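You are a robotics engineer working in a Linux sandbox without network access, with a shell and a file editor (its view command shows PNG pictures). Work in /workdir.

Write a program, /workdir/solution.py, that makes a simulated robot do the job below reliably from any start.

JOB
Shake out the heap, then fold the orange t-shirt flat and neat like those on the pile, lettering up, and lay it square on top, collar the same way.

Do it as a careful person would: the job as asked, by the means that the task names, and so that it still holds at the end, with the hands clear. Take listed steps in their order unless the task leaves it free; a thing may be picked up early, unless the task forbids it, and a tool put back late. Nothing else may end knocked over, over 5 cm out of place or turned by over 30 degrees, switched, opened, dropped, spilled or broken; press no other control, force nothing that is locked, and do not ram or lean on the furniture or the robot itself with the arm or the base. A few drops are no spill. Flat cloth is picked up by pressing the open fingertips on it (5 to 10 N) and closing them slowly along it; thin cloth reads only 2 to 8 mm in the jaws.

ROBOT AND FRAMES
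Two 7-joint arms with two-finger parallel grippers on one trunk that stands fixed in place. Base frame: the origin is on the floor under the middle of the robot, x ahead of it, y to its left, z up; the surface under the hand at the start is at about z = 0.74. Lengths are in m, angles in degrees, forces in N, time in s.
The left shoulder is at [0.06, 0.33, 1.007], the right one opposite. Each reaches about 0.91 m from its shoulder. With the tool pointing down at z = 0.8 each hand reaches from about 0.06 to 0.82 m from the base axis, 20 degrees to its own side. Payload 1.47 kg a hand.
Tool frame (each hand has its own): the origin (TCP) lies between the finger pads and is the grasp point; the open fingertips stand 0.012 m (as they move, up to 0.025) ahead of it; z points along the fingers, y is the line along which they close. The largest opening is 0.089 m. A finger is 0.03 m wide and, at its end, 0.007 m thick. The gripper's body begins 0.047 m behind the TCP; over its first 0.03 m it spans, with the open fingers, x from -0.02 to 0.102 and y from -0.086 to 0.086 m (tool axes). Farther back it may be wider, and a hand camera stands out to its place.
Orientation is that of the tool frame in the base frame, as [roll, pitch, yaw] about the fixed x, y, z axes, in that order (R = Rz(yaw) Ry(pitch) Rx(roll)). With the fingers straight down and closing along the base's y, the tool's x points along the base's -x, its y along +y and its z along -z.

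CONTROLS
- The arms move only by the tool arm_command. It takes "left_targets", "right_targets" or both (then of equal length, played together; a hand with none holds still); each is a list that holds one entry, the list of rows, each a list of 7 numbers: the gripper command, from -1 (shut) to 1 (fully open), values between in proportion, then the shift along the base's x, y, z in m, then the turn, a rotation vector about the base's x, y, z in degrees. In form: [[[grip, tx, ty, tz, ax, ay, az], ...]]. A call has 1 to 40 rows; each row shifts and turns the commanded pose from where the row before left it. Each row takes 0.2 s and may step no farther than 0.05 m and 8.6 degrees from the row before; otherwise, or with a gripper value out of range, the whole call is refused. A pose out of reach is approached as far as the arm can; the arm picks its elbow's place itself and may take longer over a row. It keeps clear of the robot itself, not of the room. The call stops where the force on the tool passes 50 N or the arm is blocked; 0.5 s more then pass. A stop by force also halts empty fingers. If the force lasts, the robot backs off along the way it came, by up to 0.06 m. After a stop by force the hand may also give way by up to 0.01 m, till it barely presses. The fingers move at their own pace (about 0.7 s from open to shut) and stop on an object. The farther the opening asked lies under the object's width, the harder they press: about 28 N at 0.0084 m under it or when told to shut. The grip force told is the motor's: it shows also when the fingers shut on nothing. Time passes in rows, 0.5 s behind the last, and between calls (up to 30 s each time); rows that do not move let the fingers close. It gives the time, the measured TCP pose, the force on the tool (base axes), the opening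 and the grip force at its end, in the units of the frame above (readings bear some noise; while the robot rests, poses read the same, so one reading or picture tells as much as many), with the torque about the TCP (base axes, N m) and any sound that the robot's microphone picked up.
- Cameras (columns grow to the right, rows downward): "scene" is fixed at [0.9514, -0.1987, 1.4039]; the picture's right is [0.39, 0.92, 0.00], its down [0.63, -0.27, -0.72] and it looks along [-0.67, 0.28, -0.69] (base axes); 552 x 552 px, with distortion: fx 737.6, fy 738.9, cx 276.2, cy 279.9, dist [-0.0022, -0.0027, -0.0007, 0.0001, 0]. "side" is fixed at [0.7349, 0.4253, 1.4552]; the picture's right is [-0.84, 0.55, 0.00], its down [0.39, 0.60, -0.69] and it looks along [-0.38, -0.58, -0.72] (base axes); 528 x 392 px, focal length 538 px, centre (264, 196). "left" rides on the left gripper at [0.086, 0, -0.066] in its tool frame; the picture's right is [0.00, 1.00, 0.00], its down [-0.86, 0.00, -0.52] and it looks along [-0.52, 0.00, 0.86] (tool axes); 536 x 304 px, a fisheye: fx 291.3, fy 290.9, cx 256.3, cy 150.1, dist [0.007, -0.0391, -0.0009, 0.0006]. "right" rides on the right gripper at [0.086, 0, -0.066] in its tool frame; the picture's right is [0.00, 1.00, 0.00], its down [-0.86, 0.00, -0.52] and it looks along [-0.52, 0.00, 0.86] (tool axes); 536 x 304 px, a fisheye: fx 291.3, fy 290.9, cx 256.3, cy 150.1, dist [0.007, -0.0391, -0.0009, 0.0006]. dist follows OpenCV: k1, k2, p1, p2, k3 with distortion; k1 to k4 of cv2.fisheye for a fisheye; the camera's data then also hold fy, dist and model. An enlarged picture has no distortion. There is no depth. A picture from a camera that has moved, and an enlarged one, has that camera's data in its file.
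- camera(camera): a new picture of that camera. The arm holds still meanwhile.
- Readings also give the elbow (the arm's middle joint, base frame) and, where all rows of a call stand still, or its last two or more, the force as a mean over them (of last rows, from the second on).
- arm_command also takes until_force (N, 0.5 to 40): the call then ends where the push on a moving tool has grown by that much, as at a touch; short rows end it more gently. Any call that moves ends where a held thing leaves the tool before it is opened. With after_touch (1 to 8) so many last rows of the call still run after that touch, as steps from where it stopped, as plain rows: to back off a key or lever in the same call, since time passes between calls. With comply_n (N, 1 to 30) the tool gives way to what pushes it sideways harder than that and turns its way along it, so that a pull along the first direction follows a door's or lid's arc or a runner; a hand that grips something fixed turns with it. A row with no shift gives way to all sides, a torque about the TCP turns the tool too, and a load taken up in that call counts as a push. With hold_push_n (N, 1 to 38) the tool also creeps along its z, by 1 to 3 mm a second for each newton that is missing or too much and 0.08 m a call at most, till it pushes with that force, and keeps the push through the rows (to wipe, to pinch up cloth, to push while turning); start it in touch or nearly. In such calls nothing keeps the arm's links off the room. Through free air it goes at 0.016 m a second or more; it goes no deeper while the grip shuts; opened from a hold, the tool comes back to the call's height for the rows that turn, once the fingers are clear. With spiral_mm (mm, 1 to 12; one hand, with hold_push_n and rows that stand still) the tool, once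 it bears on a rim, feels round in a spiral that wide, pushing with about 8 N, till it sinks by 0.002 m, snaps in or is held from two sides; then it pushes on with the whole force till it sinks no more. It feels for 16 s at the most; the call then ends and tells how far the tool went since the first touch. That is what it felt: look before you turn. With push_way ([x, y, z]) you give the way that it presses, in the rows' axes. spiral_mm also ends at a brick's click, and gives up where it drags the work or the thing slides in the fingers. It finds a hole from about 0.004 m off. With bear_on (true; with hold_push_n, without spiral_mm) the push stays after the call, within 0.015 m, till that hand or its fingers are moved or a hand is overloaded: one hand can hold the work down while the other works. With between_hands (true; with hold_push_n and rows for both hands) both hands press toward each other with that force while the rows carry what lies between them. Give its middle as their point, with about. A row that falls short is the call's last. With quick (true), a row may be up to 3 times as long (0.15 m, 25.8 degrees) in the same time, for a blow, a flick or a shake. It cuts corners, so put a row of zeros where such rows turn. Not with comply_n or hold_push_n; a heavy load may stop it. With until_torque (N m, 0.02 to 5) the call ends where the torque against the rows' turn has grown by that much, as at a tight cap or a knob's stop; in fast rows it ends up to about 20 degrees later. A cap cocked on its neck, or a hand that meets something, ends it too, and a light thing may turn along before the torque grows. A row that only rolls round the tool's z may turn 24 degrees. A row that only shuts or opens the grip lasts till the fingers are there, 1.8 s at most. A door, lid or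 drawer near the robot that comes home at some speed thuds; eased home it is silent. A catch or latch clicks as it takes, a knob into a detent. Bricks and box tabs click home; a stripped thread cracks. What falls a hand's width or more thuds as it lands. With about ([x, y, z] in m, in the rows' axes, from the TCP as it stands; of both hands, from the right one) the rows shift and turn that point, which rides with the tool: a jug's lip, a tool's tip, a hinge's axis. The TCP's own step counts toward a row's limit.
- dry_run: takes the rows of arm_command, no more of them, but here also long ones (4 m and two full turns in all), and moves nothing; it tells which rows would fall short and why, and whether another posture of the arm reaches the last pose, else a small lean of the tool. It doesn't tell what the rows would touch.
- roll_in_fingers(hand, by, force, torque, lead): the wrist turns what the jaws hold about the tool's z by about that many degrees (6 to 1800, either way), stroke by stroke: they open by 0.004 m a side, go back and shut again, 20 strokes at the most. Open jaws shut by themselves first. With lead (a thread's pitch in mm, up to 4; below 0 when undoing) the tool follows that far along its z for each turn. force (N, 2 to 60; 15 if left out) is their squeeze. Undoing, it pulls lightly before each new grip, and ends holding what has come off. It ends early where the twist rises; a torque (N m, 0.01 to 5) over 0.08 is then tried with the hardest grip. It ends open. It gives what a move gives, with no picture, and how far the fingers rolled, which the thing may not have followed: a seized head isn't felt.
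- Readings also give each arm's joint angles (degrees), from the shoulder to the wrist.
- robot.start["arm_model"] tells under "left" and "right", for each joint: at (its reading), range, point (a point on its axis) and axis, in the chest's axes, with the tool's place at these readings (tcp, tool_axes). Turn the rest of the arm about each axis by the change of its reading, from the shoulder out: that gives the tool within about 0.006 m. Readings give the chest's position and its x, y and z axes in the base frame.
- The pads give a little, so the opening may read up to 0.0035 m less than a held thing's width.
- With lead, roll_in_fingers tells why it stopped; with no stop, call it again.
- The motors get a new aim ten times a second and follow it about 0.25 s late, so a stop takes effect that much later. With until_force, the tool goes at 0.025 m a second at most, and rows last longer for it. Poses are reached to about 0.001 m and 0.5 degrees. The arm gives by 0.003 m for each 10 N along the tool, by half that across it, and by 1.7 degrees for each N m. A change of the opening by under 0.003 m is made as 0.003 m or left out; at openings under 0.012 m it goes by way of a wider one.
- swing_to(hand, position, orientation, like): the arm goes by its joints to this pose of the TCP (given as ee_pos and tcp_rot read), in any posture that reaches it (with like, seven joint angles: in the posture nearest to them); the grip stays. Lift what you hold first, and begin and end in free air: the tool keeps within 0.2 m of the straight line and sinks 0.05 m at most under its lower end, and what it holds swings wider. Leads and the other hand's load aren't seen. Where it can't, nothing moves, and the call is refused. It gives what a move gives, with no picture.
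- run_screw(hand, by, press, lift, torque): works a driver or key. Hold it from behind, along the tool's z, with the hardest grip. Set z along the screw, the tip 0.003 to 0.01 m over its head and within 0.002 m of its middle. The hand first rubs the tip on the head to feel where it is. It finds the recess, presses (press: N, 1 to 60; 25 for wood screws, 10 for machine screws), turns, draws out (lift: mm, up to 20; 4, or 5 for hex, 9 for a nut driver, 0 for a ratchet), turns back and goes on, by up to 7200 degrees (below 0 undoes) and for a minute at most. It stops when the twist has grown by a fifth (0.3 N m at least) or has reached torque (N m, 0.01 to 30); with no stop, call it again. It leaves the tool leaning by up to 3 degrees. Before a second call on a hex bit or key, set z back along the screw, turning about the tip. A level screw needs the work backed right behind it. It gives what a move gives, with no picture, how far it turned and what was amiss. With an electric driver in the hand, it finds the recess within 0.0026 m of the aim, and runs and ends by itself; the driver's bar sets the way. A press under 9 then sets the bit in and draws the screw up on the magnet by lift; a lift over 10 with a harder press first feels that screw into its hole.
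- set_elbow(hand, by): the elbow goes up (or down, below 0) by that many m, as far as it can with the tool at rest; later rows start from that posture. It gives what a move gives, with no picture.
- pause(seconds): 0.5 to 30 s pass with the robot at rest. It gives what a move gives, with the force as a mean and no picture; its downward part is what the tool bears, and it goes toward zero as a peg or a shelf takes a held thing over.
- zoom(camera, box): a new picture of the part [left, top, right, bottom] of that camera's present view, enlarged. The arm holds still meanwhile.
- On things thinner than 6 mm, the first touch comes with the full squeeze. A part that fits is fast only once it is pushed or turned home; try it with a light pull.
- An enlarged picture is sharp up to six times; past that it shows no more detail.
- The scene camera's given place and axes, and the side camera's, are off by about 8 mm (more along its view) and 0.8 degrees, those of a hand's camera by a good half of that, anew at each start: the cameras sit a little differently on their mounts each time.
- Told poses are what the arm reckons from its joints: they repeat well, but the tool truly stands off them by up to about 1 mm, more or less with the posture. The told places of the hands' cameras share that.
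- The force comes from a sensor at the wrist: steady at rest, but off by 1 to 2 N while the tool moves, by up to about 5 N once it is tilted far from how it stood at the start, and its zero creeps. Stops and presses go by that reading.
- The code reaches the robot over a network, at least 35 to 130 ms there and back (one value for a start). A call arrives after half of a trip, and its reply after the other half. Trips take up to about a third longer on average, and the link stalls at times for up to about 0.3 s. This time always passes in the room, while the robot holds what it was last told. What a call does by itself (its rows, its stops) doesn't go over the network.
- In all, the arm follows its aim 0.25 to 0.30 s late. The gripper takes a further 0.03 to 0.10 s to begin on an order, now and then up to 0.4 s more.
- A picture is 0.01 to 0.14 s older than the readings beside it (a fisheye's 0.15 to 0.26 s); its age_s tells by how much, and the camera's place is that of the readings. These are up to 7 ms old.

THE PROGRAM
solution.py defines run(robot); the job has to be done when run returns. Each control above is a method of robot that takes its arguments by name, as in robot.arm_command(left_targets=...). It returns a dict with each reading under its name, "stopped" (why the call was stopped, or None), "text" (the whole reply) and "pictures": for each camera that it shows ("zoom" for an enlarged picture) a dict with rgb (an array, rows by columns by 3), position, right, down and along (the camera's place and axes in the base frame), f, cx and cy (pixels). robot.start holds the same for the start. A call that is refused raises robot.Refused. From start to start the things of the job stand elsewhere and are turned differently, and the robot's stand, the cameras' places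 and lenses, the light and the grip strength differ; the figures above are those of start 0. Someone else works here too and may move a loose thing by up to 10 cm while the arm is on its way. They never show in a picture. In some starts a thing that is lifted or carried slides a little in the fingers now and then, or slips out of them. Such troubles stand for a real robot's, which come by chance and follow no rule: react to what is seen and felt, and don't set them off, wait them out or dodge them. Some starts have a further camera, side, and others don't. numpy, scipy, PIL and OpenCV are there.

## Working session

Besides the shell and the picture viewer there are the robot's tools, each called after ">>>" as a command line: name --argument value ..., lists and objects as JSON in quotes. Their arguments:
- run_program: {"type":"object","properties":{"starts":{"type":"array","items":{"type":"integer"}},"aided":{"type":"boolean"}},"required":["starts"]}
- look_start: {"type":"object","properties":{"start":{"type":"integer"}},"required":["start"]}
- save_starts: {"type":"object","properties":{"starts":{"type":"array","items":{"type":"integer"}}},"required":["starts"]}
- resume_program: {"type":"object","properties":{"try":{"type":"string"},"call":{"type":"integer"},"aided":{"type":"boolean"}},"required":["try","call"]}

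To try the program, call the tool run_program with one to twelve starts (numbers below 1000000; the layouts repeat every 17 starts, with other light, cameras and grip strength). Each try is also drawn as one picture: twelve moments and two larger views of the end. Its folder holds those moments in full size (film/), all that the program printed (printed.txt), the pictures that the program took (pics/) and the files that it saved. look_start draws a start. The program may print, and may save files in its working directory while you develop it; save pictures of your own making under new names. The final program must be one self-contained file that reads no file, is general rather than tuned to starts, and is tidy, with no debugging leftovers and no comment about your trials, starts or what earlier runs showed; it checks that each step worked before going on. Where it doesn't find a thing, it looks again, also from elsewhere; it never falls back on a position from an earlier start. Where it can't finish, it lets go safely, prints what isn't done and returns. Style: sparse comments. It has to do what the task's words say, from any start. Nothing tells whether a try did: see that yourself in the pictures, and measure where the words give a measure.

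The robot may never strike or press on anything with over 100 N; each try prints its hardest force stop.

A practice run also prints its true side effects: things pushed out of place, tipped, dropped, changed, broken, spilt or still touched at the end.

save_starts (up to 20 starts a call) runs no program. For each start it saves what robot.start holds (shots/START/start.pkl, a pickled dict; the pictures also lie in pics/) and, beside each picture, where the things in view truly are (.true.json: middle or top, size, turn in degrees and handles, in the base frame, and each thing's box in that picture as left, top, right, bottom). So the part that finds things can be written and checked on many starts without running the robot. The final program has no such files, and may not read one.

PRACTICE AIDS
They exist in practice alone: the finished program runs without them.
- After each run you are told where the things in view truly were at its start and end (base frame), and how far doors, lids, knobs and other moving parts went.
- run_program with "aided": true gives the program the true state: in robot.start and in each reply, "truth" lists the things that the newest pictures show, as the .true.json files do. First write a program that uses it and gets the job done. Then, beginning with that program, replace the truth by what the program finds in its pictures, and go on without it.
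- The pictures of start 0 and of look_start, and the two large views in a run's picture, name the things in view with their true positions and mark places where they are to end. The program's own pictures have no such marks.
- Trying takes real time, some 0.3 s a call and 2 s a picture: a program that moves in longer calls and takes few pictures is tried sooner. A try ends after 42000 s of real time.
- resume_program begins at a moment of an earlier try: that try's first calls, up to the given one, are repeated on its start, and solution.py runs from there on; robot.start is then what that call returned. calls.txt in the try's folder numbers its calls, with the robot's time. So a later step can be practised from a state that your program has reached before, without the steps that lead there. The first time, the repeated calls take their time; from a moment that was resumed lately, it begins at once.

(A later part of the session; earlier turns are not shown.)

>>> run_program --starts '[0,1,2,3,4,5,10,13,15,18,21,35]' --aided true

```text
start 0: the program ran to its end; ended at 31 s after 20 calls; force stops 0; side effects: none; picture: runs/014_start0/film.png
truly, at the start (base frame, m): orange t-shirt middle [0.559, 0.04, 0.775], its own corners (two of the hem, then the upper outer ends) [[0.64, 0.036, 0.742], [0.564, 0.017, 0.741], [0.542, 0.138, 0.741], [0.62, -0.033, 0.743]], the middle of its top edge [0.468, 0.093, 0.741], 17% lying open; folded orange t-shirt middle [0.516, 0.367, 0.771], turned -92.0 degrees; folded orange t-shirt middle [0.522, 0.367, 0.75], turned -93.0 degrees
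truly, at the end (base frame, m): orange t-shirt middle [0.559, 0.04, 0.775], its own corners (two of the hem, then the upper outer ends) [[0.64, 0.036, 0.742], [0.564, 0.017, 0.741], [0.542, 0.138, 0.741], [0.62, -0.033, 0.743]], the middle of its top edge [0.468, 0.093, 0.741], 17% lying open; folded orange t-shirt middle [0.516, 0.367, 0.771], turned -92.0 degrees; folded orange t-shirt middle [0.522, 0.367, 0.75], turned -93.0 degrees

start 1: the program ran to its end; ended at 34 s after 21 calls; force stops 0; side effects: none; picture: runs/014_start1/film.png
truly, at the start (base frame, m): orange t-shirt middle [0.559, 0.04, 0.775], its own corners (two of the hem, then the upper outer ends) [[0.64, 0.035, 0.742], [0.564, 0.017, 0.741], [0.542, 0.138, 0.741], [0.62, -0.033, 0.743]], the middle of its top edge [0.468, 0.093, 0.741], 17% lying open; folded orange t-shirt middle [0.512, 0.411, 0.771], turned -84.0 degrees; folded orange t-shirt middle [0.522, 0.418, 0.75], turned -85.0 degrees
truly, at the end (base frame, m): orange t-shirt middle [0.559, 0.04, 0.775], its own corners (two of the hem, then the upper outer ends) [[0.64, 0.035, 0.742], [0.564, 0.017, 0.741], [0.542, 0.138, 0.741], [0.62, -0.033, 0.743]], the middle of its top edge [0.468, 0.093, 0.741], 17% lying open; folded orange t-shirt middle [0.512, 0.411, 0.771], turned -84.0 degrees; folded orange t-shirt middle [0.522, 0.418, 0.75], turned -85.0 degrees

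start 2: the program ran to its end; ended at 33 s after 19 calls; force stops 0; side effects: none; picture: runs/014_start2/film.png
truly, at the start (base frame, m): orange t-shirt middle [0.559, 0.04, 0.775], its own corners (two of the hem, then the upper outer ends) [[0.64, 0.035, 0.742], [0.564, 0.017, 0.741], [0.542, 0.138, 0.741], [0.62, -0.033, 0.743]], the middle of its top edge [0.468, 0.093, 0.741], 17% lying open
truly, at the end (base frame, m): orange t-shirt middle [0.559, 0.04, 0.775], its own corners (two of the hem, then the upper outer ends) [[0.64, 0.035, 0.742], [0.564, 0.017, 0.741], [0.542, 0.138, 0.741], [0.62, -0.033, 0.743]], the middle of its top edge [0.468, 0.093, 0.741], 17% lying open; folded orange t-shirt middle [0.517, 0.414, 0.771], turned -107.0 degrees; folded orange t-shirt middle [0.523, 0.411, 0.75], turned -108.0 degrees

start 3: the program ran to its end; ended at 30 s after 19 calls; force stops 0; side effects: none; picture: runs/014_start3/film.png
truly, at the start (base frame, m): orange t-shirt middle [0.559, 0.04, 0.775], its own corners (two of the hem, then the upper outer ends) [[0.64, 0.035, 0.742], [0.564, 0.017, 0.741], [0.542, 0.138, 0.741], [0.62, -0.033, 0.743]], the middle of its top edge [0.468, 0.093, 0.741], 17% lying open; folded orange t-shirt middle [0.522, 0.354, 0.771], turned -85.0 degrees; folded orange t-shirt middle [0.532, 0.36, 0.75], turned -87.0 degrees
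truly, at the end (base frame, m): orange t-shirt middle [0.559, 0.04, 0.775], its own corners (two of the hem, then the upper outer ends) [[0.64, 0.035, 0.742], [0.564, 0.017, 0.741], [0.542, 0.138, 0.741], [0.62, -0.033, 0.743]], the middle of its top edge [0.468, 0.093, 0.741], 17% lying open; folded orange t-shirt middle [0.522, 0.354, 0.771], turned -85.0 degrees; folded orange t-shirt middle [0.532, 0.36, 0.75], turned -87.0 degrees

start 4: the program ran to its end; ended at 30 s after 19 calls; force stops 0; side effects: none; picture: runs/014_start4/film.png
truly, at the start (base frame, m): orange t-shirt middle [0.559, 0.04, 0.775], its own corners (two of the hem, then the upper outer ends) [[0.64, 0.035, 0.742], [0.564, 0.017, 0.741], [0.542, 0.138, 0.741], [0.62, -0.033, 0.743]], the middle of its top edge [0.468, 0.093, 0.741], 17% lying open; folded orange t-shirt middle [0.494, 0.378, 0.771], turned -68.0 degrees; folded orange t-shirt middle [0.501, 0.383, 0.75], turned -69.0 degrees
truly, at the end (base frame, m): orange t-shirt middle [0.559, 0.04, 0.775], its own corners (two of the hem, then the upper outer ends) [[0.64, 0.035, 0.742], [0.564, 0.017, 0.741], [0.542, 0.138, 0.741], [0.62, -0.033, 0.743]], the middle of its top edge [0.468, 0.093, 0.741], 17% lying open; folded orange t-shirt middle [0.494, 0.378, 0.771], turned -68.0 degrees; folded orange t-shirt middle [0.501, 0.383, 0.75], turned -69.0 degrees

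start 5: the program ran to its end; ended at 32 s after 19 calls; force stops 0; side effects: none; picture: runs/014_start5/film.png
truly, at the start (base frame, m): orange t-shirt middle [0.559, 0.04, 0.775], its own corners (two of the hem, then the upper outer ends) [[0.64, 0.036, 0.742], [0.564, 0.017, 0.741], [0.542, 0.138, 0.741], [0.62, -0.033, 0.743]], the middle of its top edge [0.468, 0.093, 0.741], 17% lying open; folded orange t-shirt middle [0.504, 0.374, 0.771], turned -71.0 degrees; folded orange t-shirt middle [0.511, 0.382, 0.75], turned -73.0 degrees
truly, at the end (base frame, m): orange t-shirt middle [0.559, 0.04, 0.775], its own corners (two of the hem, then the upper outer ends) [[0.64, 0.036, 0.742], [0.564, 0.017, 0.741], [0.542, 0.138, 0.741], [0.62, -0.033, 0.743]], the middle of its top edge [0.468, 0.093, 0.741], 17% lying open; folded orange t-shirt middle [0.504, 0.374, 0.771], turned -71.0 degrees; folded orange t-shirt middle [0.511, 0.382, 0.75], turned -73.0 degrees

start 10: the program ran to its end; ended at 31 s after 19 calls; force stops 0; side effects: none; picture: runs/014_start10/film.png
truly, at the start (base frame, m): orange t-shirt middle [0.559, 0.04, 0.775], its own corners (two of the hem, then the upper outer ends) [[0.64, 0.035, 0.742], [0.564, 0.017, 0.741], [0.542, 0.138, 0.741], [0.62, -0.033, 0.743]], the middle of its top edge [0.468, 0.093, 0.741], 17% lying open; folded orange t-shirt middle [0.53, 0.368, 0.771], turned -96.0 degrees; folded orange t-shirt middle [0.536, 0.364, 0.75], turned -97.0 degrees
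truly, at the end (base frame, m): orange t-shirt middle [0.559, 0.04, 0.775], its own corners (two of the hem, then the upper outer ends) [[0.64, 0.035, 0.742], [0.564, 0.017, 0.741], [0.542, 0.138, 0.741], [0.62, -0.033, 0.743]], the middle of its top edge [0.468, 0.093, 0.741], 17% lying open; folded orange t-shirt middle [0.53, 0.368, 0.771], turned -96.0 degrees; folded orange t-shirt middle [0.536, 0.364, 0.75], turned -97.0 degrees

start 13: the program ran to its end; ended at 31 s after 19 calls; force stops 0; side effects: none; picture: runs/014_start13/film.png
truly, at the start (base frame, m): orange t-shirt middle [0.558, 0.062, 0.777], its own corners (two of the hem, then the upper outer ends) [[0.546, 0.13, 0.742], [0.576, 0.085, 0.742], [0.568, -0.048, 0.741], [0.495, 0.076, 0.745]], the middle of its top edge [0.551, 0.028, 0.798], 17% lying open; folded orange t-shirt middle [0.473, 0.382, 0.771], turned -88.0 degrees; folded orange t-shirt middle [0.481, 0.385, 0.75], turned -89.0 degrees
truly, at the end (base frame, m): orange t-shirt middle [0.558, 0.062, 0.777], its own corners (two of the hem, then the upper outer ends) [[0.546, 0.13, 0.742], [0.576, 0.085, 0.742], [0.568, -0.048, 0.741], [0.495, 0.076, 0.745]], the middle of its top edge [0.551, 0.028, 0.798], 17% lying open; folded orange t-shirt middle [0.473, 0.382, 0.771], turned -88.0 degrees; folded orange t-shirt middle [0.481, 0.385, 0.75], turned -89.0 degrees

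start 15: the program ran to its end; ended at 34 s after 20 calls; force stops 0; side effects: none; picture: runs/014_start15/film.png
truly, at the start (base frame, m): orange t-shirt middle [0.559, 0.04, 0.775], its own corners (two of the hem, then the upper outer ends) [[0.64, 0.036, 0.742], [0.564, 0.017, 0.741], [0.542, 0.138, 0.741], [0.62, -0.033, 0.743]], the middle of its top edge [0.468, 0.093, 0.741], 17% lying open; folded orange t-shirt middle [0.449, 0.393, 0.771], turned -82.0 degrees; folded orange t-shirt middle [0.458, 0.401, 0.75], turned -84.0 degrees
truly, at the end (base frame, m): orange t-shirt middle [0.559, 0.04, 0.775], its own corners (two of the hem, then the upper outer ends) [[0.64, 0.036, 0.742], [0.564, 0.017, 0.741], [0.542, 0.138, 0.741], [0.62, -0.033, 0.743]], the middle of its top edge [0.468, 0.093, 0.741], 17% lying open; folded orange t-shirt middle [0.449, 0.393, 0.771], turned -82.0 degrees; folded orange t-shirt middle [0.458, 0.401, 0.75], turned -84.0 degrees

start 18: the program ran to its end; ended at 33 s after 20 calls; force stops 0; side effects: none; picture: runs/014_start18/film.png
truly, at the start (base frame, m): orange t-shirt middle [0.559, 0.04, 0.775], its own corners (two of the hem, then the upper outer ends) [[0.64, 0.036, 0.742], [0.564, 0.017, 0.741], [0.542, 0.138, 0.741], [0.62, -0.033, 0.743]], the middle of its top edge [0.468, 0.093, 0.741], 17% lying open; folded orange t-shirt middle [0.512, 0.412, 0.771], turned -84.0 degrees; folded orange t-shirt middle [0.522, 0.418, 0.75], turned -85.0 degrees
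truly, at the end (base frame, m): orange t-shirt middle [0.559, 0.04, 0.775], its own corners (two of the hem, then the upper outer ends) [[0.64, 0.036, 0.742], [0.564, 0.017, 0.741], [0.542, 0.138, 0.741], [0.62, -0.033, 0.743]], the middle of its top edge [0.468, 0.093, 0.741], 17% lying open; folded orange t-shirt middle [0.512, 0.412, 0.771], turned -84.0 degrees; folded orange t-shirt middle [0.522, 0.418, 0.75], turned -85.0 degrees

start 21: the program ran to its end; ended at 36 s after 20 calls; force stops 0; side effects: none; picture: runs/014_start21/film.png
truly, at the start (base frame, m): orange t-shirt middle [0.559, 0.04, 0.775], its own corners (two of the hem, then the upper outer ends) [[0.64, 0.035, 0.742], [0.564, 0.017, 0.741], [0.542, 0.138, 0.741], [0.62, -0.033, 0.743]], the middle of its top edge [0.468, 0.093, 0.741], 17% lying open; folded orange t-shirt middle [0.494, 0.378, 0.771], turned -68.0 degrees; folded orange t-shirt middle [0.501, 0.383, 0.75], turned -69.0 degrees
truly, at the end (base frame, m): orange t-shirt middle [0.559, 0.04, 0.775], its own corners (two of the hem, then the upper outer ends) [[0.64, 0.035, 0.742], [0.564, 0.017, 0.741], [0.542, 0.138, 0.741], [0.62, -0.033, 0.743]], the middle of its top edge [0.468, 0.093, 0.741], 17% lying open; folded orange t-shirt middle [0.494, 0.378, 0.771], turned -68.0 degrees; folded orange t-shirt middle [0.501, 0.383, 0.75], turned -69.0 degrees

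start 35: the program ran to its end; ended at 33 s after 19 calls; force stops 0; side effects: none; picture: runs/014_start35/film.png
truly, at the start (base frame, m): orange t-shirt middle [0.559, 0.04, 0.775], its own corners (two of the hem, then the upper outer ends) [[0.64, 0.035, 0.742], [0.564, 0.017, 0.741], [0.542, 0.138, 0.741], [0.62, -0.033, 0.743]], the middle of its top edge [0.468, 0.093, 0.741], 17% lying open; folded orange t-shirt middle [0.512, 0.411, 0.771], turned -84.0 degrees; folded orange t-shirt middle [0.522, 0.418, 0.75], turned -85.0 degrees
truly, at the end (base frame, m): orange t-shirt middle [0.559, 0.04, 0.775], its own corners (two of the hem, then the upper outer ends) [[0.64, 0.035, 0.742], [0.564, 0.017, 0.741], [0.542, 0.138, 0.741], [0.62, -0.033, 0.743]], the middle of its top edge [0.468, 0.093, 0.741], 17% lying open; folded orange t-shirt middle [0.512, 0.411, 0.771], turned -84.0 degrees; folded orange t-shirt middle [0.522, 0.418, 0.75], turned -85.0 degrees
```

```bash
cd /workdir; for n in 0 1 2 3 4 5 10 13 15 18 21 35; do echo "== $n $(sed -n '/^> pinch/,$p' runs/014_start$n/log.txt | grep -c swing) swings"; sed -n '/^> pinch/,$p' runs/014_start$n/log.txt | grep -vE 'camera|^> pinch|TIME UP' | tail -n 9 | cut -c1-140; done 2>&1 | head -170
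```

```text
== 0 0 swings
[16 t=24.4] arm_command 8 {} 
    l p=[0.596, -0.007, 0.907] w=0.0000 f=[-0.1, 0.2, 0.1] q=[29, 35, 4, 78, -2, 67, 36] room 0.106
    r p=[0.484, -0.01, 0.91] w=0.0000 f=[-0.3, -0.2, 0.3] q=[125, 63, -92, 127, 69, 45, -4] room 0.018 gap 0.057
[17 t=28.3] arm_command 16 {} 
    l p=[0.634, 0.42, 1.049] w=0.0000 f=[-0.5, -0.5, 0.1] q=[10, -2, -19, 118, 8, 31, 76] room 0.063
    r p=[0.632, 0.304, 1.05] w=0.0000 f=[-0.4, -0.1, 0.5] q=[74, 66, -63, 49, 67, 35, -80] room 0.022 gap 0.081
[19 t=30.7] arm_command 7 {} 
    l p=[0.422, 0.421, 0.828] w=0.0000 f=[0.3, 0.0, 0.0] q=[6, -4, -20, 148, -3, 37, 78] room 0.080
    r p=[0.423, 0.304, 0.83] w=0.0000 f=[-0.3, 0.1, 0.5] q=[89, 58, -50, 79, 78, 52, -75] room 0.107 gap 0.078
== 1 1 swings
[17 t=30.6] arm_command 19 {} 
    l p=[0.604, 0.476, 1.049] w=0.0000 f=[-1.1, -0.1, 1.2] q=[13, -6, -28, 122, 2, 30, 82] room 0.060
    r p=[0.616, 0.359, 1.048] w=0.0000 f=[0.5, -1.4, -0.6] q=[71, 72, -46, 39, 89, 5, -113] room -0.014 gap 0.100
[19 t=31.9] swing_to 0 {'hand': 'right'} 
    l p=[0.604, 0.476, 1.049] w=0.0000 f=[-1.2, 0.0, 1.2] q=[13, -6, -28, 122, 2, 30, 82] room 0.060
    r p=[0.616, 0.359, 1.048] w=0.0000 f=[0.3, -1.4, -0.8] q=[71, 72, -46, 39, 89, 5, -113] room -0.014 gap 0.100
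[20 t=34.1] arm_command 7 {} 
    l p=[0.41, 0.451, 0.827] w=0.0000 f=[-0.2, 0.0, 0.2] q=[9, -5, -28, 148, -4, 37, 81] room 0.080
    r p=[0.426, 0.335, 0.831] w=0.0000 f=[0.6, -0.1, -0.4] q=[82, 62, -46, 66, 75, 56, -76] room 0.072 gap 0.078
== 2 0 swings
[15 t=26.3] arm_command 8 {} 
    l p=[0.596, 0.004, 0.906] w=0.0000 f=[0.1, 0.0, -0.2] q=[38, 34, -9, 80, 6, 66, 31] room 0.114
    r p=[0.484, -0.003, 0.91] w=0.0000 f=[0.3, -0.4, 0.3] q=[124, 63, -92, 126, 68, 46, -3] room 0.017 gap 0.048
[16 t=30.2] arm_command 16 {} 
    l p=[0.648, 0.429, 1.049] w=0.0000 f=[-0.2, -0.4, 0.1] q=[19, 3, -33, 111, 28, 39, 45] room 0.088
    r p=[0.612, 0.317, 1.048] w=0.0000 f=[0.6, 0.0, 0.2] q=[82, 74, -77, 51, 54, 32, -50] room 0.026 gap 0.086
[18 t=32.5] arm_command 7 {} 
    l p=[0.442, 0.486, 0.829] w=0.0000 f=[0.3, -0.2, 0.2] q=[14, 3, -36, 140, 3, 38, 50] room 0.083
    r p=[0.412, 0.374, 0.832] w=0.0000 f=[-0.1, 0.0, 0.1] q=[91, 69, -54, 63, 74, 47, -44] room 0.064 gap 0.077
== 3 0 swings
[15 t=22.9] arm_command 8 {} 
    l p=[0.596, -0.015, 0.907] w=0.0000 f=[-0.1, 0.4, 0.4] q=[35, 36, -3, 76, 2, 68, 35] room 0.102
    r p=[0.484, -0.021, 0.91] w=0.0000 f=[0.5, -0.2, 0.3] q=[125, 62, -92, 128, 69, 46, -5] room 0.020 gap 0.053
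[16 t=27.2] arm_command 18 {} 
    l p=[0.63, 0.418, 1.05] w=0.0000 f=[0.3, 0.6, 0.3] q=[17, -3, -26, 120, 0, 30, 88] room 0.060
    r p=[0.638, 0.299, 1.049] w=0.0000 f=[0.9, 0.2, 0.3] q=[73, 64, -61, 50, 72, 35, -92] room 0.024 gap 0.082
[18 t=30.2] arm_command 7 {} 
    l p=[0.421, 0.398, 0.828] w=0.0000 f=[0.4, 0.2, 0.1] q=[14, -6, -25, 149, -4, 37, 88] room 0.080
    r p=[0.433, 0.282, 0.831] w=0.0000 f=[0.3, 0.3, 0.0] q=[87, 56, -49, 81, 78, 54, -82] room 0.101 gap 0.076
== 4 0 swings
[15 t=22.2] arm_command 8 {} 
    l p=[0.597, -0.016, 0.907] w=0.0000 f=[0.0, 0.2, 0.1] q=[35, 36, -3, 76, 2, 68, 34] room 0.102
    r p=[0.484, -0.022, 0.911] w=0.0000 f=[0.2, 0.7, -0.3] q=[125, 62, -93, 129, 70, 45, -6] room 0.020 gap 0.056
[16 t=27.1] arm_command 20 {} 
    l p=[0.564, 0.473, 1.049] w=0.0000 f=[-0.8, 0.0, -0.2] q=[13, -14, -26, 129, -21, 32, 115] room 0.066
    r p=[0.607, 0.364, 1.047] w=0.0000 f=[2.4, 0.7, -0.6] q=[69, 66, -40, 42, 113, 15, -151] room 0.000 gap 0.097
[18 t=30.2] arm_command 7 {} 
    l p=[0.386, 0.397, 0.828] w=0.0000 f=[-0.3, 0.4, -0.2] q=[15, -13, -28, 155, -10, 37, 109] room 0.068
    r p=[0.432, 0.291, 0.831] w=0.0000 f=[1.3, 0.3, -0.1] q=[79, 59, -45, 70, 74, 65, -94] room 0.085 gap 0.075
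== 5 0 swings
[15 t=25.1] arm_command 8 {} 
    l p=[0.596, -0.02, 0.907] w=0.0000 f=[-0.1, 0.1, 0.2] q=[41, 38, -11, 75, 7, 69, 33] room 0.098
    r p=[0.484, -0.025, 0.91] w=0.0000 f=[0.6, 0.2, 0.9] q=[125, 62, -93, 129, 70, 44, -6] room 0.019 gap 0.050
[16 t=29.7] arm_command 19 {} 
    l p=[0.586, 0.453, 1.05] w=0.0000 f=[-0.1, -0.3, 0.5] q=[26, -12, -36, 126, -22, 32, 113] room 0.065
    r p=[0.62, 0.34, 1.049] w=0.0000 f=[1.6, -0.2, 0.3] q=[70, 64, -49, 46, 84, 27, -116] room 0.013 gap 0.087
[18 t=32.1] arm_command 7 {} 
    l p=[0.4, 0.39, 0.827] w=0.0000 f=[0.1, 0.2, -0.1] q=[30, -12, -41, 153, -13, 37, 108] room 0.075
    r p=[0.437, 0.279, 0.83] w=0.0000 f=[1.0, -0.6, -0.8] q=[81, 57, -46, 75, 75, 62, -93] room 0.099 gap 0.077
== 10 0 swings
[15 t=24.1] arm_command 8 {} 
    l p=[0.596, -0.005, 0.906] w=0.0000 f=[0.1, -0.3, 0.1] q=[34, 35, -3, 78, 2, 67, 34] room 0.109
    r p=[0.483, -0.012, 0.91] w=0.0000 f=[-0.2, -0.5, 0.1] q=[125, 63, -92, 128, 69, 45, -4] room 0.017 gap 0.054
[16 t=28.0] arm_command 16 {} 
    l p=[0.651, 0.412, 1.05] w=0.0000 f=[0.2, -0.3, 0.0] q=[16, 2, -26, 114, 14, 33, 69] room 0.069
    r p=[0.64, 0.295, 1.049] w=0.0000 f=[0.1, -0.2, 0.4] q=[76, 67, -67, 50, 65, 34, -75] room 0.025 gap 0.080
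[18 t=30.4] arm_command 7 {} 
    l p=[0.44, 0.428, 0.827] w=0.0000 f=[0.2, 0.0, 0.0] q=[13, -1, -27, 144, 0, 37, 72] room 0.081
    r p=[0.431, 0.312, 0.831] w=0.0000 f=[0.1, 0.1, 0.4] q=[89, 59, -50, 77, 78, 49, -69] room 0.106 gap 0.077
== 13 0 swings
[15 t=23.4] arm_command 8 {} 
    l p=[0.597, 0.001, 0.907] w=0.0000 f=[0.1, 0.2, 0.2] q=[44, 35, -17, 79, 11, 67, 28] room 0.112
    r p=[0.483, -0.006, 0.91] w=0.0000 f=[0.2, -0.1, -0.1] q=[125, 63, -92, 127, 68, 45, -3] room 0.018 gap 0.043
[16 t=28.3] arm_command 17 {} 
    l p=[0.603, 0.438, 1.05] w=0.0000 f=[0.1, 0.3, 0.1] q=[30, -9, -41, 124, -2, 30, 83] room 0.061
    r p=[0.606, 0.32, 1.05] w=0.0000 f=[0.7, -1.0, -0.8] q=[78, 64, -63, 51, 66, 36, -80] room 0.027 gap 0.080
[18 t=30.5] arm_command 7 {} 
    l p=[0.379, 0.431, 0.828] w=0.0000 f=[0.2, 0.4, 0.3] q=[25, -16, -44, 155, -18, 38, 88] room 0.070
    r p=[0.385, 0.313, 0.831] w=0.0000 f=[1.0, -0.6, -1.0] q=[95, 56, -51, 83, 79, 50, -75] room 0.101 gap 0.079
== 15 0 swings
[16 t=26.7] arm_command 8 {} 
    l p=[0.596, 0.004, 0.907] w=0.0000 f=[0.0, -0.2, 0.2] q=[30, 34, 2, 80, -1, 66, 35] room 0.114
    r p=[0.484, -0.004, 0.91] w=0.0000 f=[0.3, -0.1, 0.1] q=[124, 63, -92, 126, 68, 46, -3] room 0.018 gap 0.056
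[17 t=31.0] arm_command 18 {} 
    l p=[0.565, 0.462, 1.049] w=0.0000 f=[-0.2, -0.2, -0.3] q=[10, -14, -24, 130, -4, 30, 87] room 0.061
    r p=[0.579, 0.346, 1.049] w=0.0000 f=[-0.3, 0.5, 0.1] q=[78, 64, -62, 49, 69, 37, -85] room 0.022 gap 0.080
[19 t=34.1] arm_command 7 {} 
    l p=[0.352, 0.433, 0.828] w=0.0000 f=[0.4, -0.1, 0.1] q=[3, -18, -25, 160, -13, 37, 88] room 0.054
    r p=[0.366, 0.317, 0.831] w=0.0000 f=[-0.5, 0.2, 0.1] q=[95, 56, -50, 83, 79, 52, -80] room 0.099 gap 0.077
== 18 0 swings
[16 t=25.6] arm_command 8 {} 
    l p=[0.596, 0.011, 0.906] w=0.0000 f=[0.2, -0.1, -0.1] q=[30, 33, 1, 82, 0, 65, 34] room 0.119
    r p=[0.484, 0.004, 0.91] w=0.0000 f=[-0.2, -0.4, -0.2] q=[124, 63, -91, 125, 67, 46, -1] room 0.018 gap 0.053
[17 t=30.2] arm_command 19 {} 
    l p=[0.607, 0.477, 1.05] w=0.0000 f=[-0.2, -0.2, 0.3] q=[14, -5, -29, 122, 2, 30, 82] room 0.061
    r p=[0.621, 0.36, 1.048] w=0.0000 f=[-0.1, -0.7, 0.1] q=[70, 74, -49, 36, 90, 7, -112] room -0.009 gap 0.101
[19 t=32.4] arm_command 7 {} 
    l p=[0.414, 0.449, 0.828] w=0.0000 f=[0.0, 0.1, 0.8] q=[10, -5, -29, 147, -4, 37, 82] room 0.080
    r p=[0.43, 0.333, 0.83] w=0.0000 f=[-0.2, -0.4, 0.0] q=[83, 63, -48, 66, 77, 57, -77] room 0.073 gap 0.078
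== 21 0 swings
[16 t=29.0] arm_command 8 {} 
    l p=[0.596, -0.019, 0.907] w=0.0000 f=[0.1, -0.2, -0.1] q=[32, 36, 1, 76, -1, 68, 37] room 0.101
    r p=[0.484, -0.024, 0.911] w=0.0000 f=[-0.3, -0.3, 0.4] q=[125, 62, -93, 129, 69, 45, -6] room 0.020 gap 0.057
[17 t=33.7] arm_command 20 {} 
    l p=[0.568, 0.466, 1.049] w=0.0000 f=[-0.3, -0.1, -0.1] q=[8, -13, -21, 129, -20, 32, 115] room 0.066
    r p=[0.611, 0.357, 1.048] w=0.0000 f=[0.1, -0.6, -0.2] q=[69, 65, -42, 44, 100, 20, -139] room 0.007 gap 0.093
[19 t=35.8] arm_command 7 {} 
    l p=[0.388, 0.39, 0.828] w=0.0000 f=[0.0, -0.4, 0.4] q=[11, -13, -22, 156, -8, 36, 109] room 0.068
    r p=[0.434, 0.281, 0.83] w=0.0000 f=[-0.1, 0.2, -0.2] q=[79, 58, -45, 73, 74, 65, -96] room 0.092 gap 0.078
== 35 0 swings
[15 t=25.1] arm_command 8 {} 
    l p=[0.597, 0.007, 0.906] w=0.0000 f=[-0.2, 0.3, 0.4] q=[40, 34, -12, 80, 8, 66, 30] room 0.114
    r p=[0.483, 0.0, 0.91] w=0.0000 f=[0.2, 0.7, -0.1] q=[124, 63, -91, 126, 68, 46, -2] room 0.017 gap 0.045
[16 t=29.6] arm_command 19 {} 
    l p=[0.604, 0.475, 1.05] w=0.0000 f=[-0.2, 0.0, 0.2] q=[28, -7, -43, 122, -2, 30, 85] room 0.061
    r p=[0.618, 0.358, 1.047] w=0.0000 f=[-0.1, 0.0, 0.2] q=[72, 73, -50, 39, 93, 7, -113] room -0.008 gap 0.101
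[18 t=32.5] arm_command 7 {} 
    l p=[0.412, 0.45, 0.828] w=0.0000 f=[-0.1, 0.2, 0.0] q=[23, -6, -43, 148, -7, 37, 84] room 0.080
    r p=[0.428, 0.334, 0.832] w=0.0000 f=[0.0, 0.3, -0.4] q=[83, 64, -49, 66, 77, 58, -75] room 0.071 gap 0.076
```

```bash
cd /workdir; ls; ls src dev; cat dev/build.sh; cat src/v_b3.py; cat src/z_dev.py; wc -l src/*.py
```

```text
dev
pics
runs
shots
solution.py
src
start0
v
dev:
base.py
brief.sh
brief2.sh
build.sh
calls4.pkl
e1.py
e2.py
e3.py
e4.py
fake4.py
fitik.py
flats.py
hangs.py
kin.py
lays.py
mock.py
mock2.py
mocks.sh
packets.py
pinches.py
replay4.py
sheet.py
sides.py
skew.py
sol004.py
stages.py
states.py
story.py
trails.py
turns.py
vis.py

src:
a_arms.py
b_eyes.py
c_job.py
v_b2.py
v_b3.py
v_ghost.py
y_mock.py
z_dev.py
#!/bin/bash
cd /workdir/src; cat a_arms.py b_eyes.py c_job.py "$@" > ../solution.py


def variant():
    global STRETCH, LIMIT
    LIMIT = 280
    STRETCH = (0.0, 0.006)[_N % 2]
    say("variant", STRETCH)


_stack = Job.stack


def _stack_then_snap(self, frame, view):
    failed = None
    try:
        _stack(self, frame, view)
    except Trouble as t:
        if not self.on_pile:
            raise
        failed = t
    for c in ("scene", "side"):
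        if c in self.robot.start["pictures"]:
            self.robot.camera(camera=c)
    say("STACKED", failed)
    if failed:
        raise failed


Job.stack = _stack_then_snap


import os, pickle, time, traceback, functools
_N = int(os.getcwd().split("start")[-1]) if "_start" in os.getcwd() else int(os.environ.get("N", 0))
_LOG = open("log.txt", "w") if "_start" in os.getcwd() else __import__("sys").stdout
_CALLS, _DUMP = [], []
LIMIT = 235


class Enough(BaseException):
    pass


def say(*a):
    print(*a, file=_LOG, flush=True)


def short(v):
    if isinstance(v, np.ndarray):
        return np.round(v, 3).tolist() if v.size < 9 else "array"
    if isinstance(v, (float, np.floating)):
        return round(float(v), 3)
        return {k: short(x) for k, x in v.items()} if "rgb" not in v else "pic"
    if isinstance(v, (list, tuple)):
        return [short(x) for x in v] if len(v) < 5 else "list"
    if isinstance(v, Frame):
        return "Frame", short(v.origin), short(float(v.angle))
    if isinstance(v, Hold):
        return "Hold", short(v.span)
    if isinstance(v, View):
        return "View", short(v.area), int(v.ink.sum())
    if isinstance(v, np.poly1d):
        return short(v.coeffs)
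    return v


class Spy:
    def __init__(self, robot):
        self.r, self.start, self.Refused, self.clock, self.job = robot, robot.start, robot.Refused, 0, None
        self.first = robot.start.get("clock", 0)

    def __getattr__(self, name):
        def call(**k):
            if self.clock - self.first > LIMIT:
                raise Enough
            r = getattr(self.r, name)(**k)
            self.clock = r.get("clock", self.clock)
            _CALLS.append((name, k, {a: b for a, b in r.items() if a != "pictures"}))
            n = len(next((v[0] for a, v in k.items() if a.endswith("targets")), []))
            head = "[%d t=%.1f] %s" % (len(_CALLS), self.clock, name)
            if name in ("camera", "zoom"):
                t = [u for u in r.get("truth", []) if u["name"] == "orange t-shirt"]
                say(head, k.get("camera"), [(u.get("own_corners"), u.get("neck"), u.get("lies_open")) for u in t])
                _DUMP.append((len(_CALLS), name, k, r["pictures"], r.get("truth")))
            else:
                say(head, n, {a: b for a, b in k.items() if not a.endswith("targets") and a not in ("position", "orientation", "like", "quick")}, "STOP " + r["stopped"][:130] if r.get("stopped") else "")
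                if "left_ee_pos" in r:
                    for h in HANDS:
                        say("    %s p=%s w=%.4f f=%s q=%s" % (h[0], short(np.array(r[h + "_ee_pos"])), r[h + "_width"], r[h + "_wrist_force"], [round(v) for v in r[h + "_joint angles"]]),
                            ("room %.3f" % self.job.arms.chain[h].margins(np.array(r[h + "_joint angles"])).min()) + (" gap %.3f" % self.job.arms.gap({g: [np.array(r[g + "_joint angles"])] for g in HANDS}) if h == "right" else "") if self.job else "")
                for line in r["text"].splitlines():
                    if not line.startswith(("left_", "right_", "clock", "chest", "left joints", "right joints", "hardest", "stops so", "stopped")):
                        say("    !", line[:260])
            return r
        return call


def traced(cls, *names):
    for name in names:
        def wrap_(f, name=name):
            @functools.wraps(f)
            def g(self, *a, **k):
                if cls is Job:
                    say(">", name, *[short(x) for x in a[:2 if name == "pinch" else 3]])
                try:
                    out = f(self, *a, **k)
                except Trouble as t:
                    if not getattr(t, "told", 0):
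                        say("TROUBLE in", name, ":", t)
                    t.told = 1
                    raise
                if name == "__init__":
                    say("  =", cls.__name__, {a: short(b) for a, b in vars(self).items() if not isinstance(b, np.ndarray) or b.size < 9})
                elif out is not None:
                    say("  =", name, short(out))
                return out
            return g
        setattr(cls, name, wrap_(getattr(cls, name)))


traced(Job, *[n for n in "begin find_pile pinch take_lowest pick_up untangle lay_doubled spread clear_side fold_grips fold_side stack recover".split() if hasattr(Job, n)])
traced(View, "lettering")
traced(Flat, "__init__", "edge", "first_fold", "second_fold", "ends", "middle")
traced(Pile, "faults")
for _c in (Table, Pile, Doubled):
    traced(_c, "__init__")
_offset, _run, _init = camera_offset, run, Job.__init__


def camera_offset(*a):
    out = _offset(*a)
    say("  = offset", None if out is None else np.round(out, 4))
    return out


def _job_init(self, robot):
    _init(self, robot)
    robot.job = self


Job.__init__ = _job_init


def variant():
    pass


def run(robot):
    variant()
    spy = Spy(robot)
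    try:
        _run(spy)
    except Enough:
        say("TIME UP")
    except Exception:
        say(traceback.format_exc())
        print("CRASH")
    if "_start" in os.getcwd():
        pickle.dump((_CALLS, _DUMP, {k: v for k, v in robot.start.items() if k != "pictures"}), open("dump.pkl", "wb"))
  275 src/a_arms.py
  374 src/b_eyes.py
  436 src/c_job.py
   65 src/v_b2.py
   29 src/v_b3.py
   39 src/v_ghost.py
   68 src/y_mock.py
  130 src/z_dev.py
 1416 total
```

```bash
cd /workdir; cat src/a_arms.py
```

```text
"""Shake out a heaped t-shirt, fold it like those on the pile, and lay it on top of them."""
import contextlib

import cv2
import numpy as np
from scipy import ndimage
from scipy.spatial.transform import Rotation

HANDS = ("left", "right")
SIDE = {"left": 1, "right": -1}
OTHER = {"left": "right", "right": "left"}
OPEN, SHUT = 0.089, 0.0
TABLE = 0.74
REACH = 0.625
ELBOW_Y = -0.41
MAST = np.array([-0.09, 0.0])
USUAL = {"left": np.array([35.0, 0, 0, 60, 0, 98, 20]), "right": np.array([41.0, 45, -81, 55, 47, 108, -18])}


class Trouble(Exception):
    """A step did not go as planned."""


def require(good, complaint):
    if not good:
        raise Trouble(complaint)


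def norm(v):
    return np.linalg.norm(v, axis=-1)


def unit(v):
    return np.asarray(v, float) / max(norm(v), 1e-9)


def heading(degrees):
    return np.array([np.cos(np.radians(degrees)), np.sin(np.radians(degrees))])


def bearing(v):
    return float(np.degrees(np.arctan2(v[1], v[0])))


def wrap(degrees, period=360.0):
    return (degrees + period / 2) % period - period / 2


def turned(degrees):
    return cv2.Rodrigues(np.radians(np.asarray(degrees, float)))[0]


def turn_between(a, b):
    return Rotation.from_matrix(b @ a.T).as_rotvec(degrees=True)


def pose(p, yaw, lean=(0, 0), width=np.nan):
    """x, y, z, the fingers' lean toward x and y, the bearing of the camera's side, the opening (nan keeps it)."""
    return np.r_[p, lean, yaw, width]


def rotation(s):
    return turned([s[4], -s[3], 0]) @ turned([0, 0, s[5]]) * [1, -1, -1]


def pose_of(p, r, yaw):
    """The pose with tool axes r, its bearing counted in the turn nearest to yaw."""
    lean = np.degrees(np.arccos(np.clip(-r[2, 2], -1, 1))) * unit(r[:2, 2])
    return pose(p, yaw + wrap(bearing((turned([-lean[1], lean[0], 0]) @ r)[:2, 0]) - yaw), lean)


class Chain:
    """One arm's kinematics, to foresee its reach, its joint speeds and where its elbow goes."""

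    def __init__(self, model, start):
        chest, frame = np.array(start["chest position"]), np.array(start["chest axes"])
        self.zero, self.limits = np.array(model["at"]), np.array(model["range"])
        self.points, self.tcp = np.array(model["point"]) @ frame + chest, np.array(model["tcp"]) @ frame + chest
        self.axes, self.frame = np.array([unit(v) for v in model["axis"]]) @ frame, (np.array(model["tool_axes"]) @ frame).T
        self.shoulder = self.points[0]

    def forward(self, q):
        r, t, points, axes = np.eye(3), np.zeros(3), [], []
        for point, axis, angle in zip(self.points, self.axes, q - self.zero):
            turn = turned(axis * angle)
            points.append(r @ point + t)
            axes.append(r @ axis)
            r, t = r @ turn, t + r @ (point - turn @ point)
        return r @ self.tcp + t, r @ self.frame, np.array(points), np.array(axes)

    def linear(self, q, s):
        tcp, frame, points, axes = self.forward(q)
        miss = np.r_[s[:3] - tcp, 0.3 * cv2.Rodrigues(rotation(s) @ frame.T)[0].ravel()]
        return np.vstack([np.cross(axes, tcp - points).T, 0.3 * axes.T]), miss

    def solve(self, q, s, rounds=40):
        for _ in range(rounds):
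            jacobian, miss = self.linear(q, s)
            if norm(miss) < 1e-3:
                break
            step = np.degrees(jacobian.T @ np.linalg.solve(jacobian @ jacobian.T + 5e-5 * np.eye(6), miss))
            q = np.clip(q + step * min(1, 7 / abs(step).max()), *self.limits.T)
        return q

    def follow(self, q, path):
        return np.array([q := self.solve(q, s, 8) for s in path])

    def margins(self, q):
        """How far a posture is from the mast, joint limits and straight joints, and the right elbow from the rack, as lengths."""
        points, axes = self.forward(q)[2:]
        angles = np.r_[abs(self.limits.T - q).min(0) - [15, 10, 15, 3, 10, 10, 0], max(q[3] - 42, 0), abs(q[5]) - 10]
        rack = [(points[3] - 0.12 * axes[3])[1] - ELBOW_Y, 0.003 * (q[1] - 22)] if self.shoulder[1] < 0 else []
        return np.r_[norm(points[3, :2] - MAST) - 0.08, 0.003 * angles, rack]

    def body(self, q):
        """Eight points along the forearm, then three along the hand."""
        tcp, frame, points = self.forward(q)[:3]
        return np.vstack([np.linspace(points[3], points[5], 8), tcp - np.outer([0.1, 0.17, 0.25], frame[:, 2])])

    def swivels(self, q, s):
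        """Other postures for the same pose, with the elbow ever further to either side."""
        for way in (1, -1):
            other, last = q, way * np.linalg.svd(self.linear(q, s)[0])[2][-1]
            for _ in range(6):
                idle = np.linalg.svd(self.linear(other, s)[0])[2][-1]
                last = idle * np.sign(idle @ last)
                other = self.solve(other + 21 * last, s)
                yield other

    def leaned(self, s):
        """The pose, leaning outward as far as its reach needs."""
        leans = s[3:5] + np.arange(0, 90, 1.0)[:, None] * unit(s[:2] - self.shoulder[:2])
        tilt = np.radians(norm(leans))
        z = np.c_[np.radians(leans) * np.sinc(tilt / np.pi)[:, None], -np.cos(tilt)]
        wrist = s[:3] - 0.247 * z - self.shoulder
        stretch = np.hypot((wrist * z).sum(1), norm(np.cross(wrist, z)) - 0.076)
        return np.r_[s[:3], leans[np.argmin(np.maximum(stretch, REACH))], s[5:]]


class Arms:
    """Moves both hands along legs: dicts of poses by hand, with an optional row length (step) and least number of rows."""

    def __init__(self, robot):
        self.robot, self.last = robot, robot.start
        self.chain = {h: Chain(robot.start["arm_model"][h], robot.start) for h in HANDS}
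        self.holding, self.at = set(), {h: pose(self.pos(h), 0, width=OPEN) for h in HANDS}
        self.resync()

    def pos(self, h):
        return np.array(self.last[h + "_ee_pos"], float)

    def rot(self, h):
        return Rotation.from_euler("xyz", self.last[h + "_tcp_rot"], degrees=True).as_matrix()

    def width(self, h):
        return self.last[h + "_width"]

    def force(self, h):
        return np.array(self.last[h + "_wrist_force"], float)

    def joints(self, h):
        return np.array(self.last[h + "_joint angles"], float)

    def here(self, h, by=(0, 0, 0), width=np.nan):
        return np.r_[self.pos(h) + by, self.at[h][3:6], width]

    def resync(self):
        for h in HANDS:
            self.at[h][:6] = pose_of(self.pos(h), self.rot(h), SIDE[h] * (self.joints(h)[6] - 20))[:6]

    def trace(self, hands, legs):
        """Closely spaced poses of the hands along each leg, and their last goals."""
        at, parts = {h: self.here(h, width=self.at[h][6]) for h in hands}, []
        for leg in legs:
            goal = {h: np.where(np.isnan(leg.get(h, at[h])), at[h], leg.get(h, at[h])) for h in hands}
            n = 2 + int(max(max(norm(way[:3]) / 0.02, abs(way[3:6]).max() / 8) for way in (goal[h] - at[h] for h in hands)))
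            parts.append({h: np.array([self.chain[h].leaned(s) for s in np.linspace(at[h], goal[h], n)]) for h in hands})
            at = goal
        return parts, at

    def rows(self, hands, legs, quick):
        """Rows for each hand, slow enough for its joints."""
        longest, sharpest = (0.12, 22.0) if quick else (0.045, 7.5)
        (parts, goals), q, paths = self.trace(hands, legs), {h: self.joints(h) for h in hands}, {h: [] for h in hands}
        self.at.update(goals)
        for leg, part in zip(legs, parts):
            efforts = []
            for h in hands:
                joints, step = self.chain[h].follow(q[h], part[h]), np.diff(part[h], axis=0)
                q[h] = joints[-1]
                efforts += [norm(step[:, :3]) / leg.get("step", longest), np.hypot(norm(step[:, 3:5]), step[:, 5]) / sharpest,
                            abs(np.diff(joints, axis=0))[:, :4].max(1) / 18, np.full(len(step), leg.get("rows", 0.5) / len(step))]
            total = np.r_[0, np.max(efforts, axis=0).cumsum()]
            marks = np.linspace(0, total[-1], int(np.ceil(total[-1] - 0.02)) + 1)[1:]
            for h in hands:
                poses = np.array([np.interp(marks, total, column) for column in part[h].T]).T
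                if not leg.get("ramp"):
                    poses[:, 6] = part[h][-1, 6]
                paths[h] += list(poses)
        rows = {h: [] for h in hands}
        for h in hands:
            p, r = self.pos(h), self.rot(h)
            for s in paths[h]:
                turn = turn_between(r, rotation(s))
                turn *= min(1.0, 1.13 * sharpest / max(norm(turn), 1e-9))
                rows[h].append(np.r_[np.clip(2 * s[6] / OPEN - 1, -1, 1), s[:3] - p, turn].tolist())
                p, r = s[:3], turned(turn) @ r
        return rows

    def move(self, *legs, guard=True, **options):
        hands = [h for h in HANDS if any(h in leg for leg in legs)]
        options["quick"] = not options
        if guard and options["quick"]:
            self.mind_elbows(legs, len(legs) == 1 and not self.holding)
        rows = self.rows(hands, legs, options["quick"])
        for k in range(0, len(rows[hands[0]]), 40):
            self.last = self.robot.arm_command(**{h + "_targets": [rows[h][k:k + 40]] for h in hands}, **options)
            stopped = self.last["stopped"]
            if stopped and "until_force" in options and "as much as was asked" in stopped:
                return
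            if stopped:
                raise Trouble(stopped)
        if any(norm(self.pos(h) - self.at[h][:3]) > 0.03 for h in hands) and "hold_push_n" not in options:
            raise Trouble("a hand fell short of its place")
        if any(self.width(h) < 0.0008 for h in self.holding):
            raise Trouble("the cloth slipped out")

    def gap(self, joints):
        """The least room left between the two arms in a series of postures."""
        left, right = (np.array([self.chain[h].body(q) for q in joints[h]]) for h in HANDS)
        apart = norm(left[:, :, None] - right[:, None])
        return min(apart[:, :, :8].min() - 0.125, apart.min() - 0.09)

    def mind_elbows(self, legs, shortcut=False):
        """Swing the arms to better postures if these legs would lead them into tight ones; with shortcut, to the first leg's end."""
        parts = self.trace(HANDS, legs)[0]
        paths = {h: np.vstack([parts[0][h][:1]] + [part[h][:0:-3][::-1] for part in parts]) for h in HANDS}
        joints = {h: self.chain[h].follow(self.joints(h), paths[h]) for h in HANDS}
        for h in sorted((h for h in HANDS if any(h in leg for leg in legs)), key=lambda h: -parts[0][h][-1, 0]):
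            chain, q = self.chain[h], self.joints(h)

            def cost(own):
                margins = np.r_[np.min([chain.margins(r) for r in own], axis=0), self.gap({**joints, h: own})]
                return norm(np.maximum(0.025 - margins, 0)) + 2e-5 * norm(own[0] - q)

            now = cost(joints[h])
            if now < (0.045 if self.holding else 0.022) or h in self.holding and self.pos(h)[2] < TABLE + 0.15:
                continue
            options = []
            for k in {0, shortcut * len(parts[0][h][:0:-3])}:
                for other in (*chain.swivels(joints[h][k], paths[h][k]), chain.solve(USUAL[h], paths[h][k])):
                    if self.gap({h: np.linspace(q, other, 8), OTHER[h]: [self.joints(OTHER[h])]}) > 0.09:
                        own = np.vstack([np.tile(other, (k, 1)), chain.follow(other, paths[h][k:])])
                        options.append((cost(own), k, own))
            best, k, own = min(options, key=lambda option: option[0], default=(now, 0, None))
            if best < now - 0.005 and self.swing(h, paths[h][k], own[0]):
                joints[h] = own

    def settle(self, h):
        """Return an arm's elbow to its usual place if it has wandered."""
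        s = self.here(h)
        usual = self.chain[h].solve(USUAL[h], s)
        if norm(usual - self.joints(h)) > 25:
            self.swing(h, s, usual)

    def swing(self, h, s, q):
        angles = Rotation.from_matrix(rotation(s)).as_euler("xyz", degrees=True)
        try:
            self.last = self.robot.swing_to(hand=h, position=s[:3].tolist(), orientation=angles.tolist(), like=q.tolist())
        except self.robot.Refused:
            return False
        if self.last["stopped"]:
            raise Trouble(self.last["stopped"])
        self.at[h] = np.r_[s[:6], self.at[h][6]]
        return True
```

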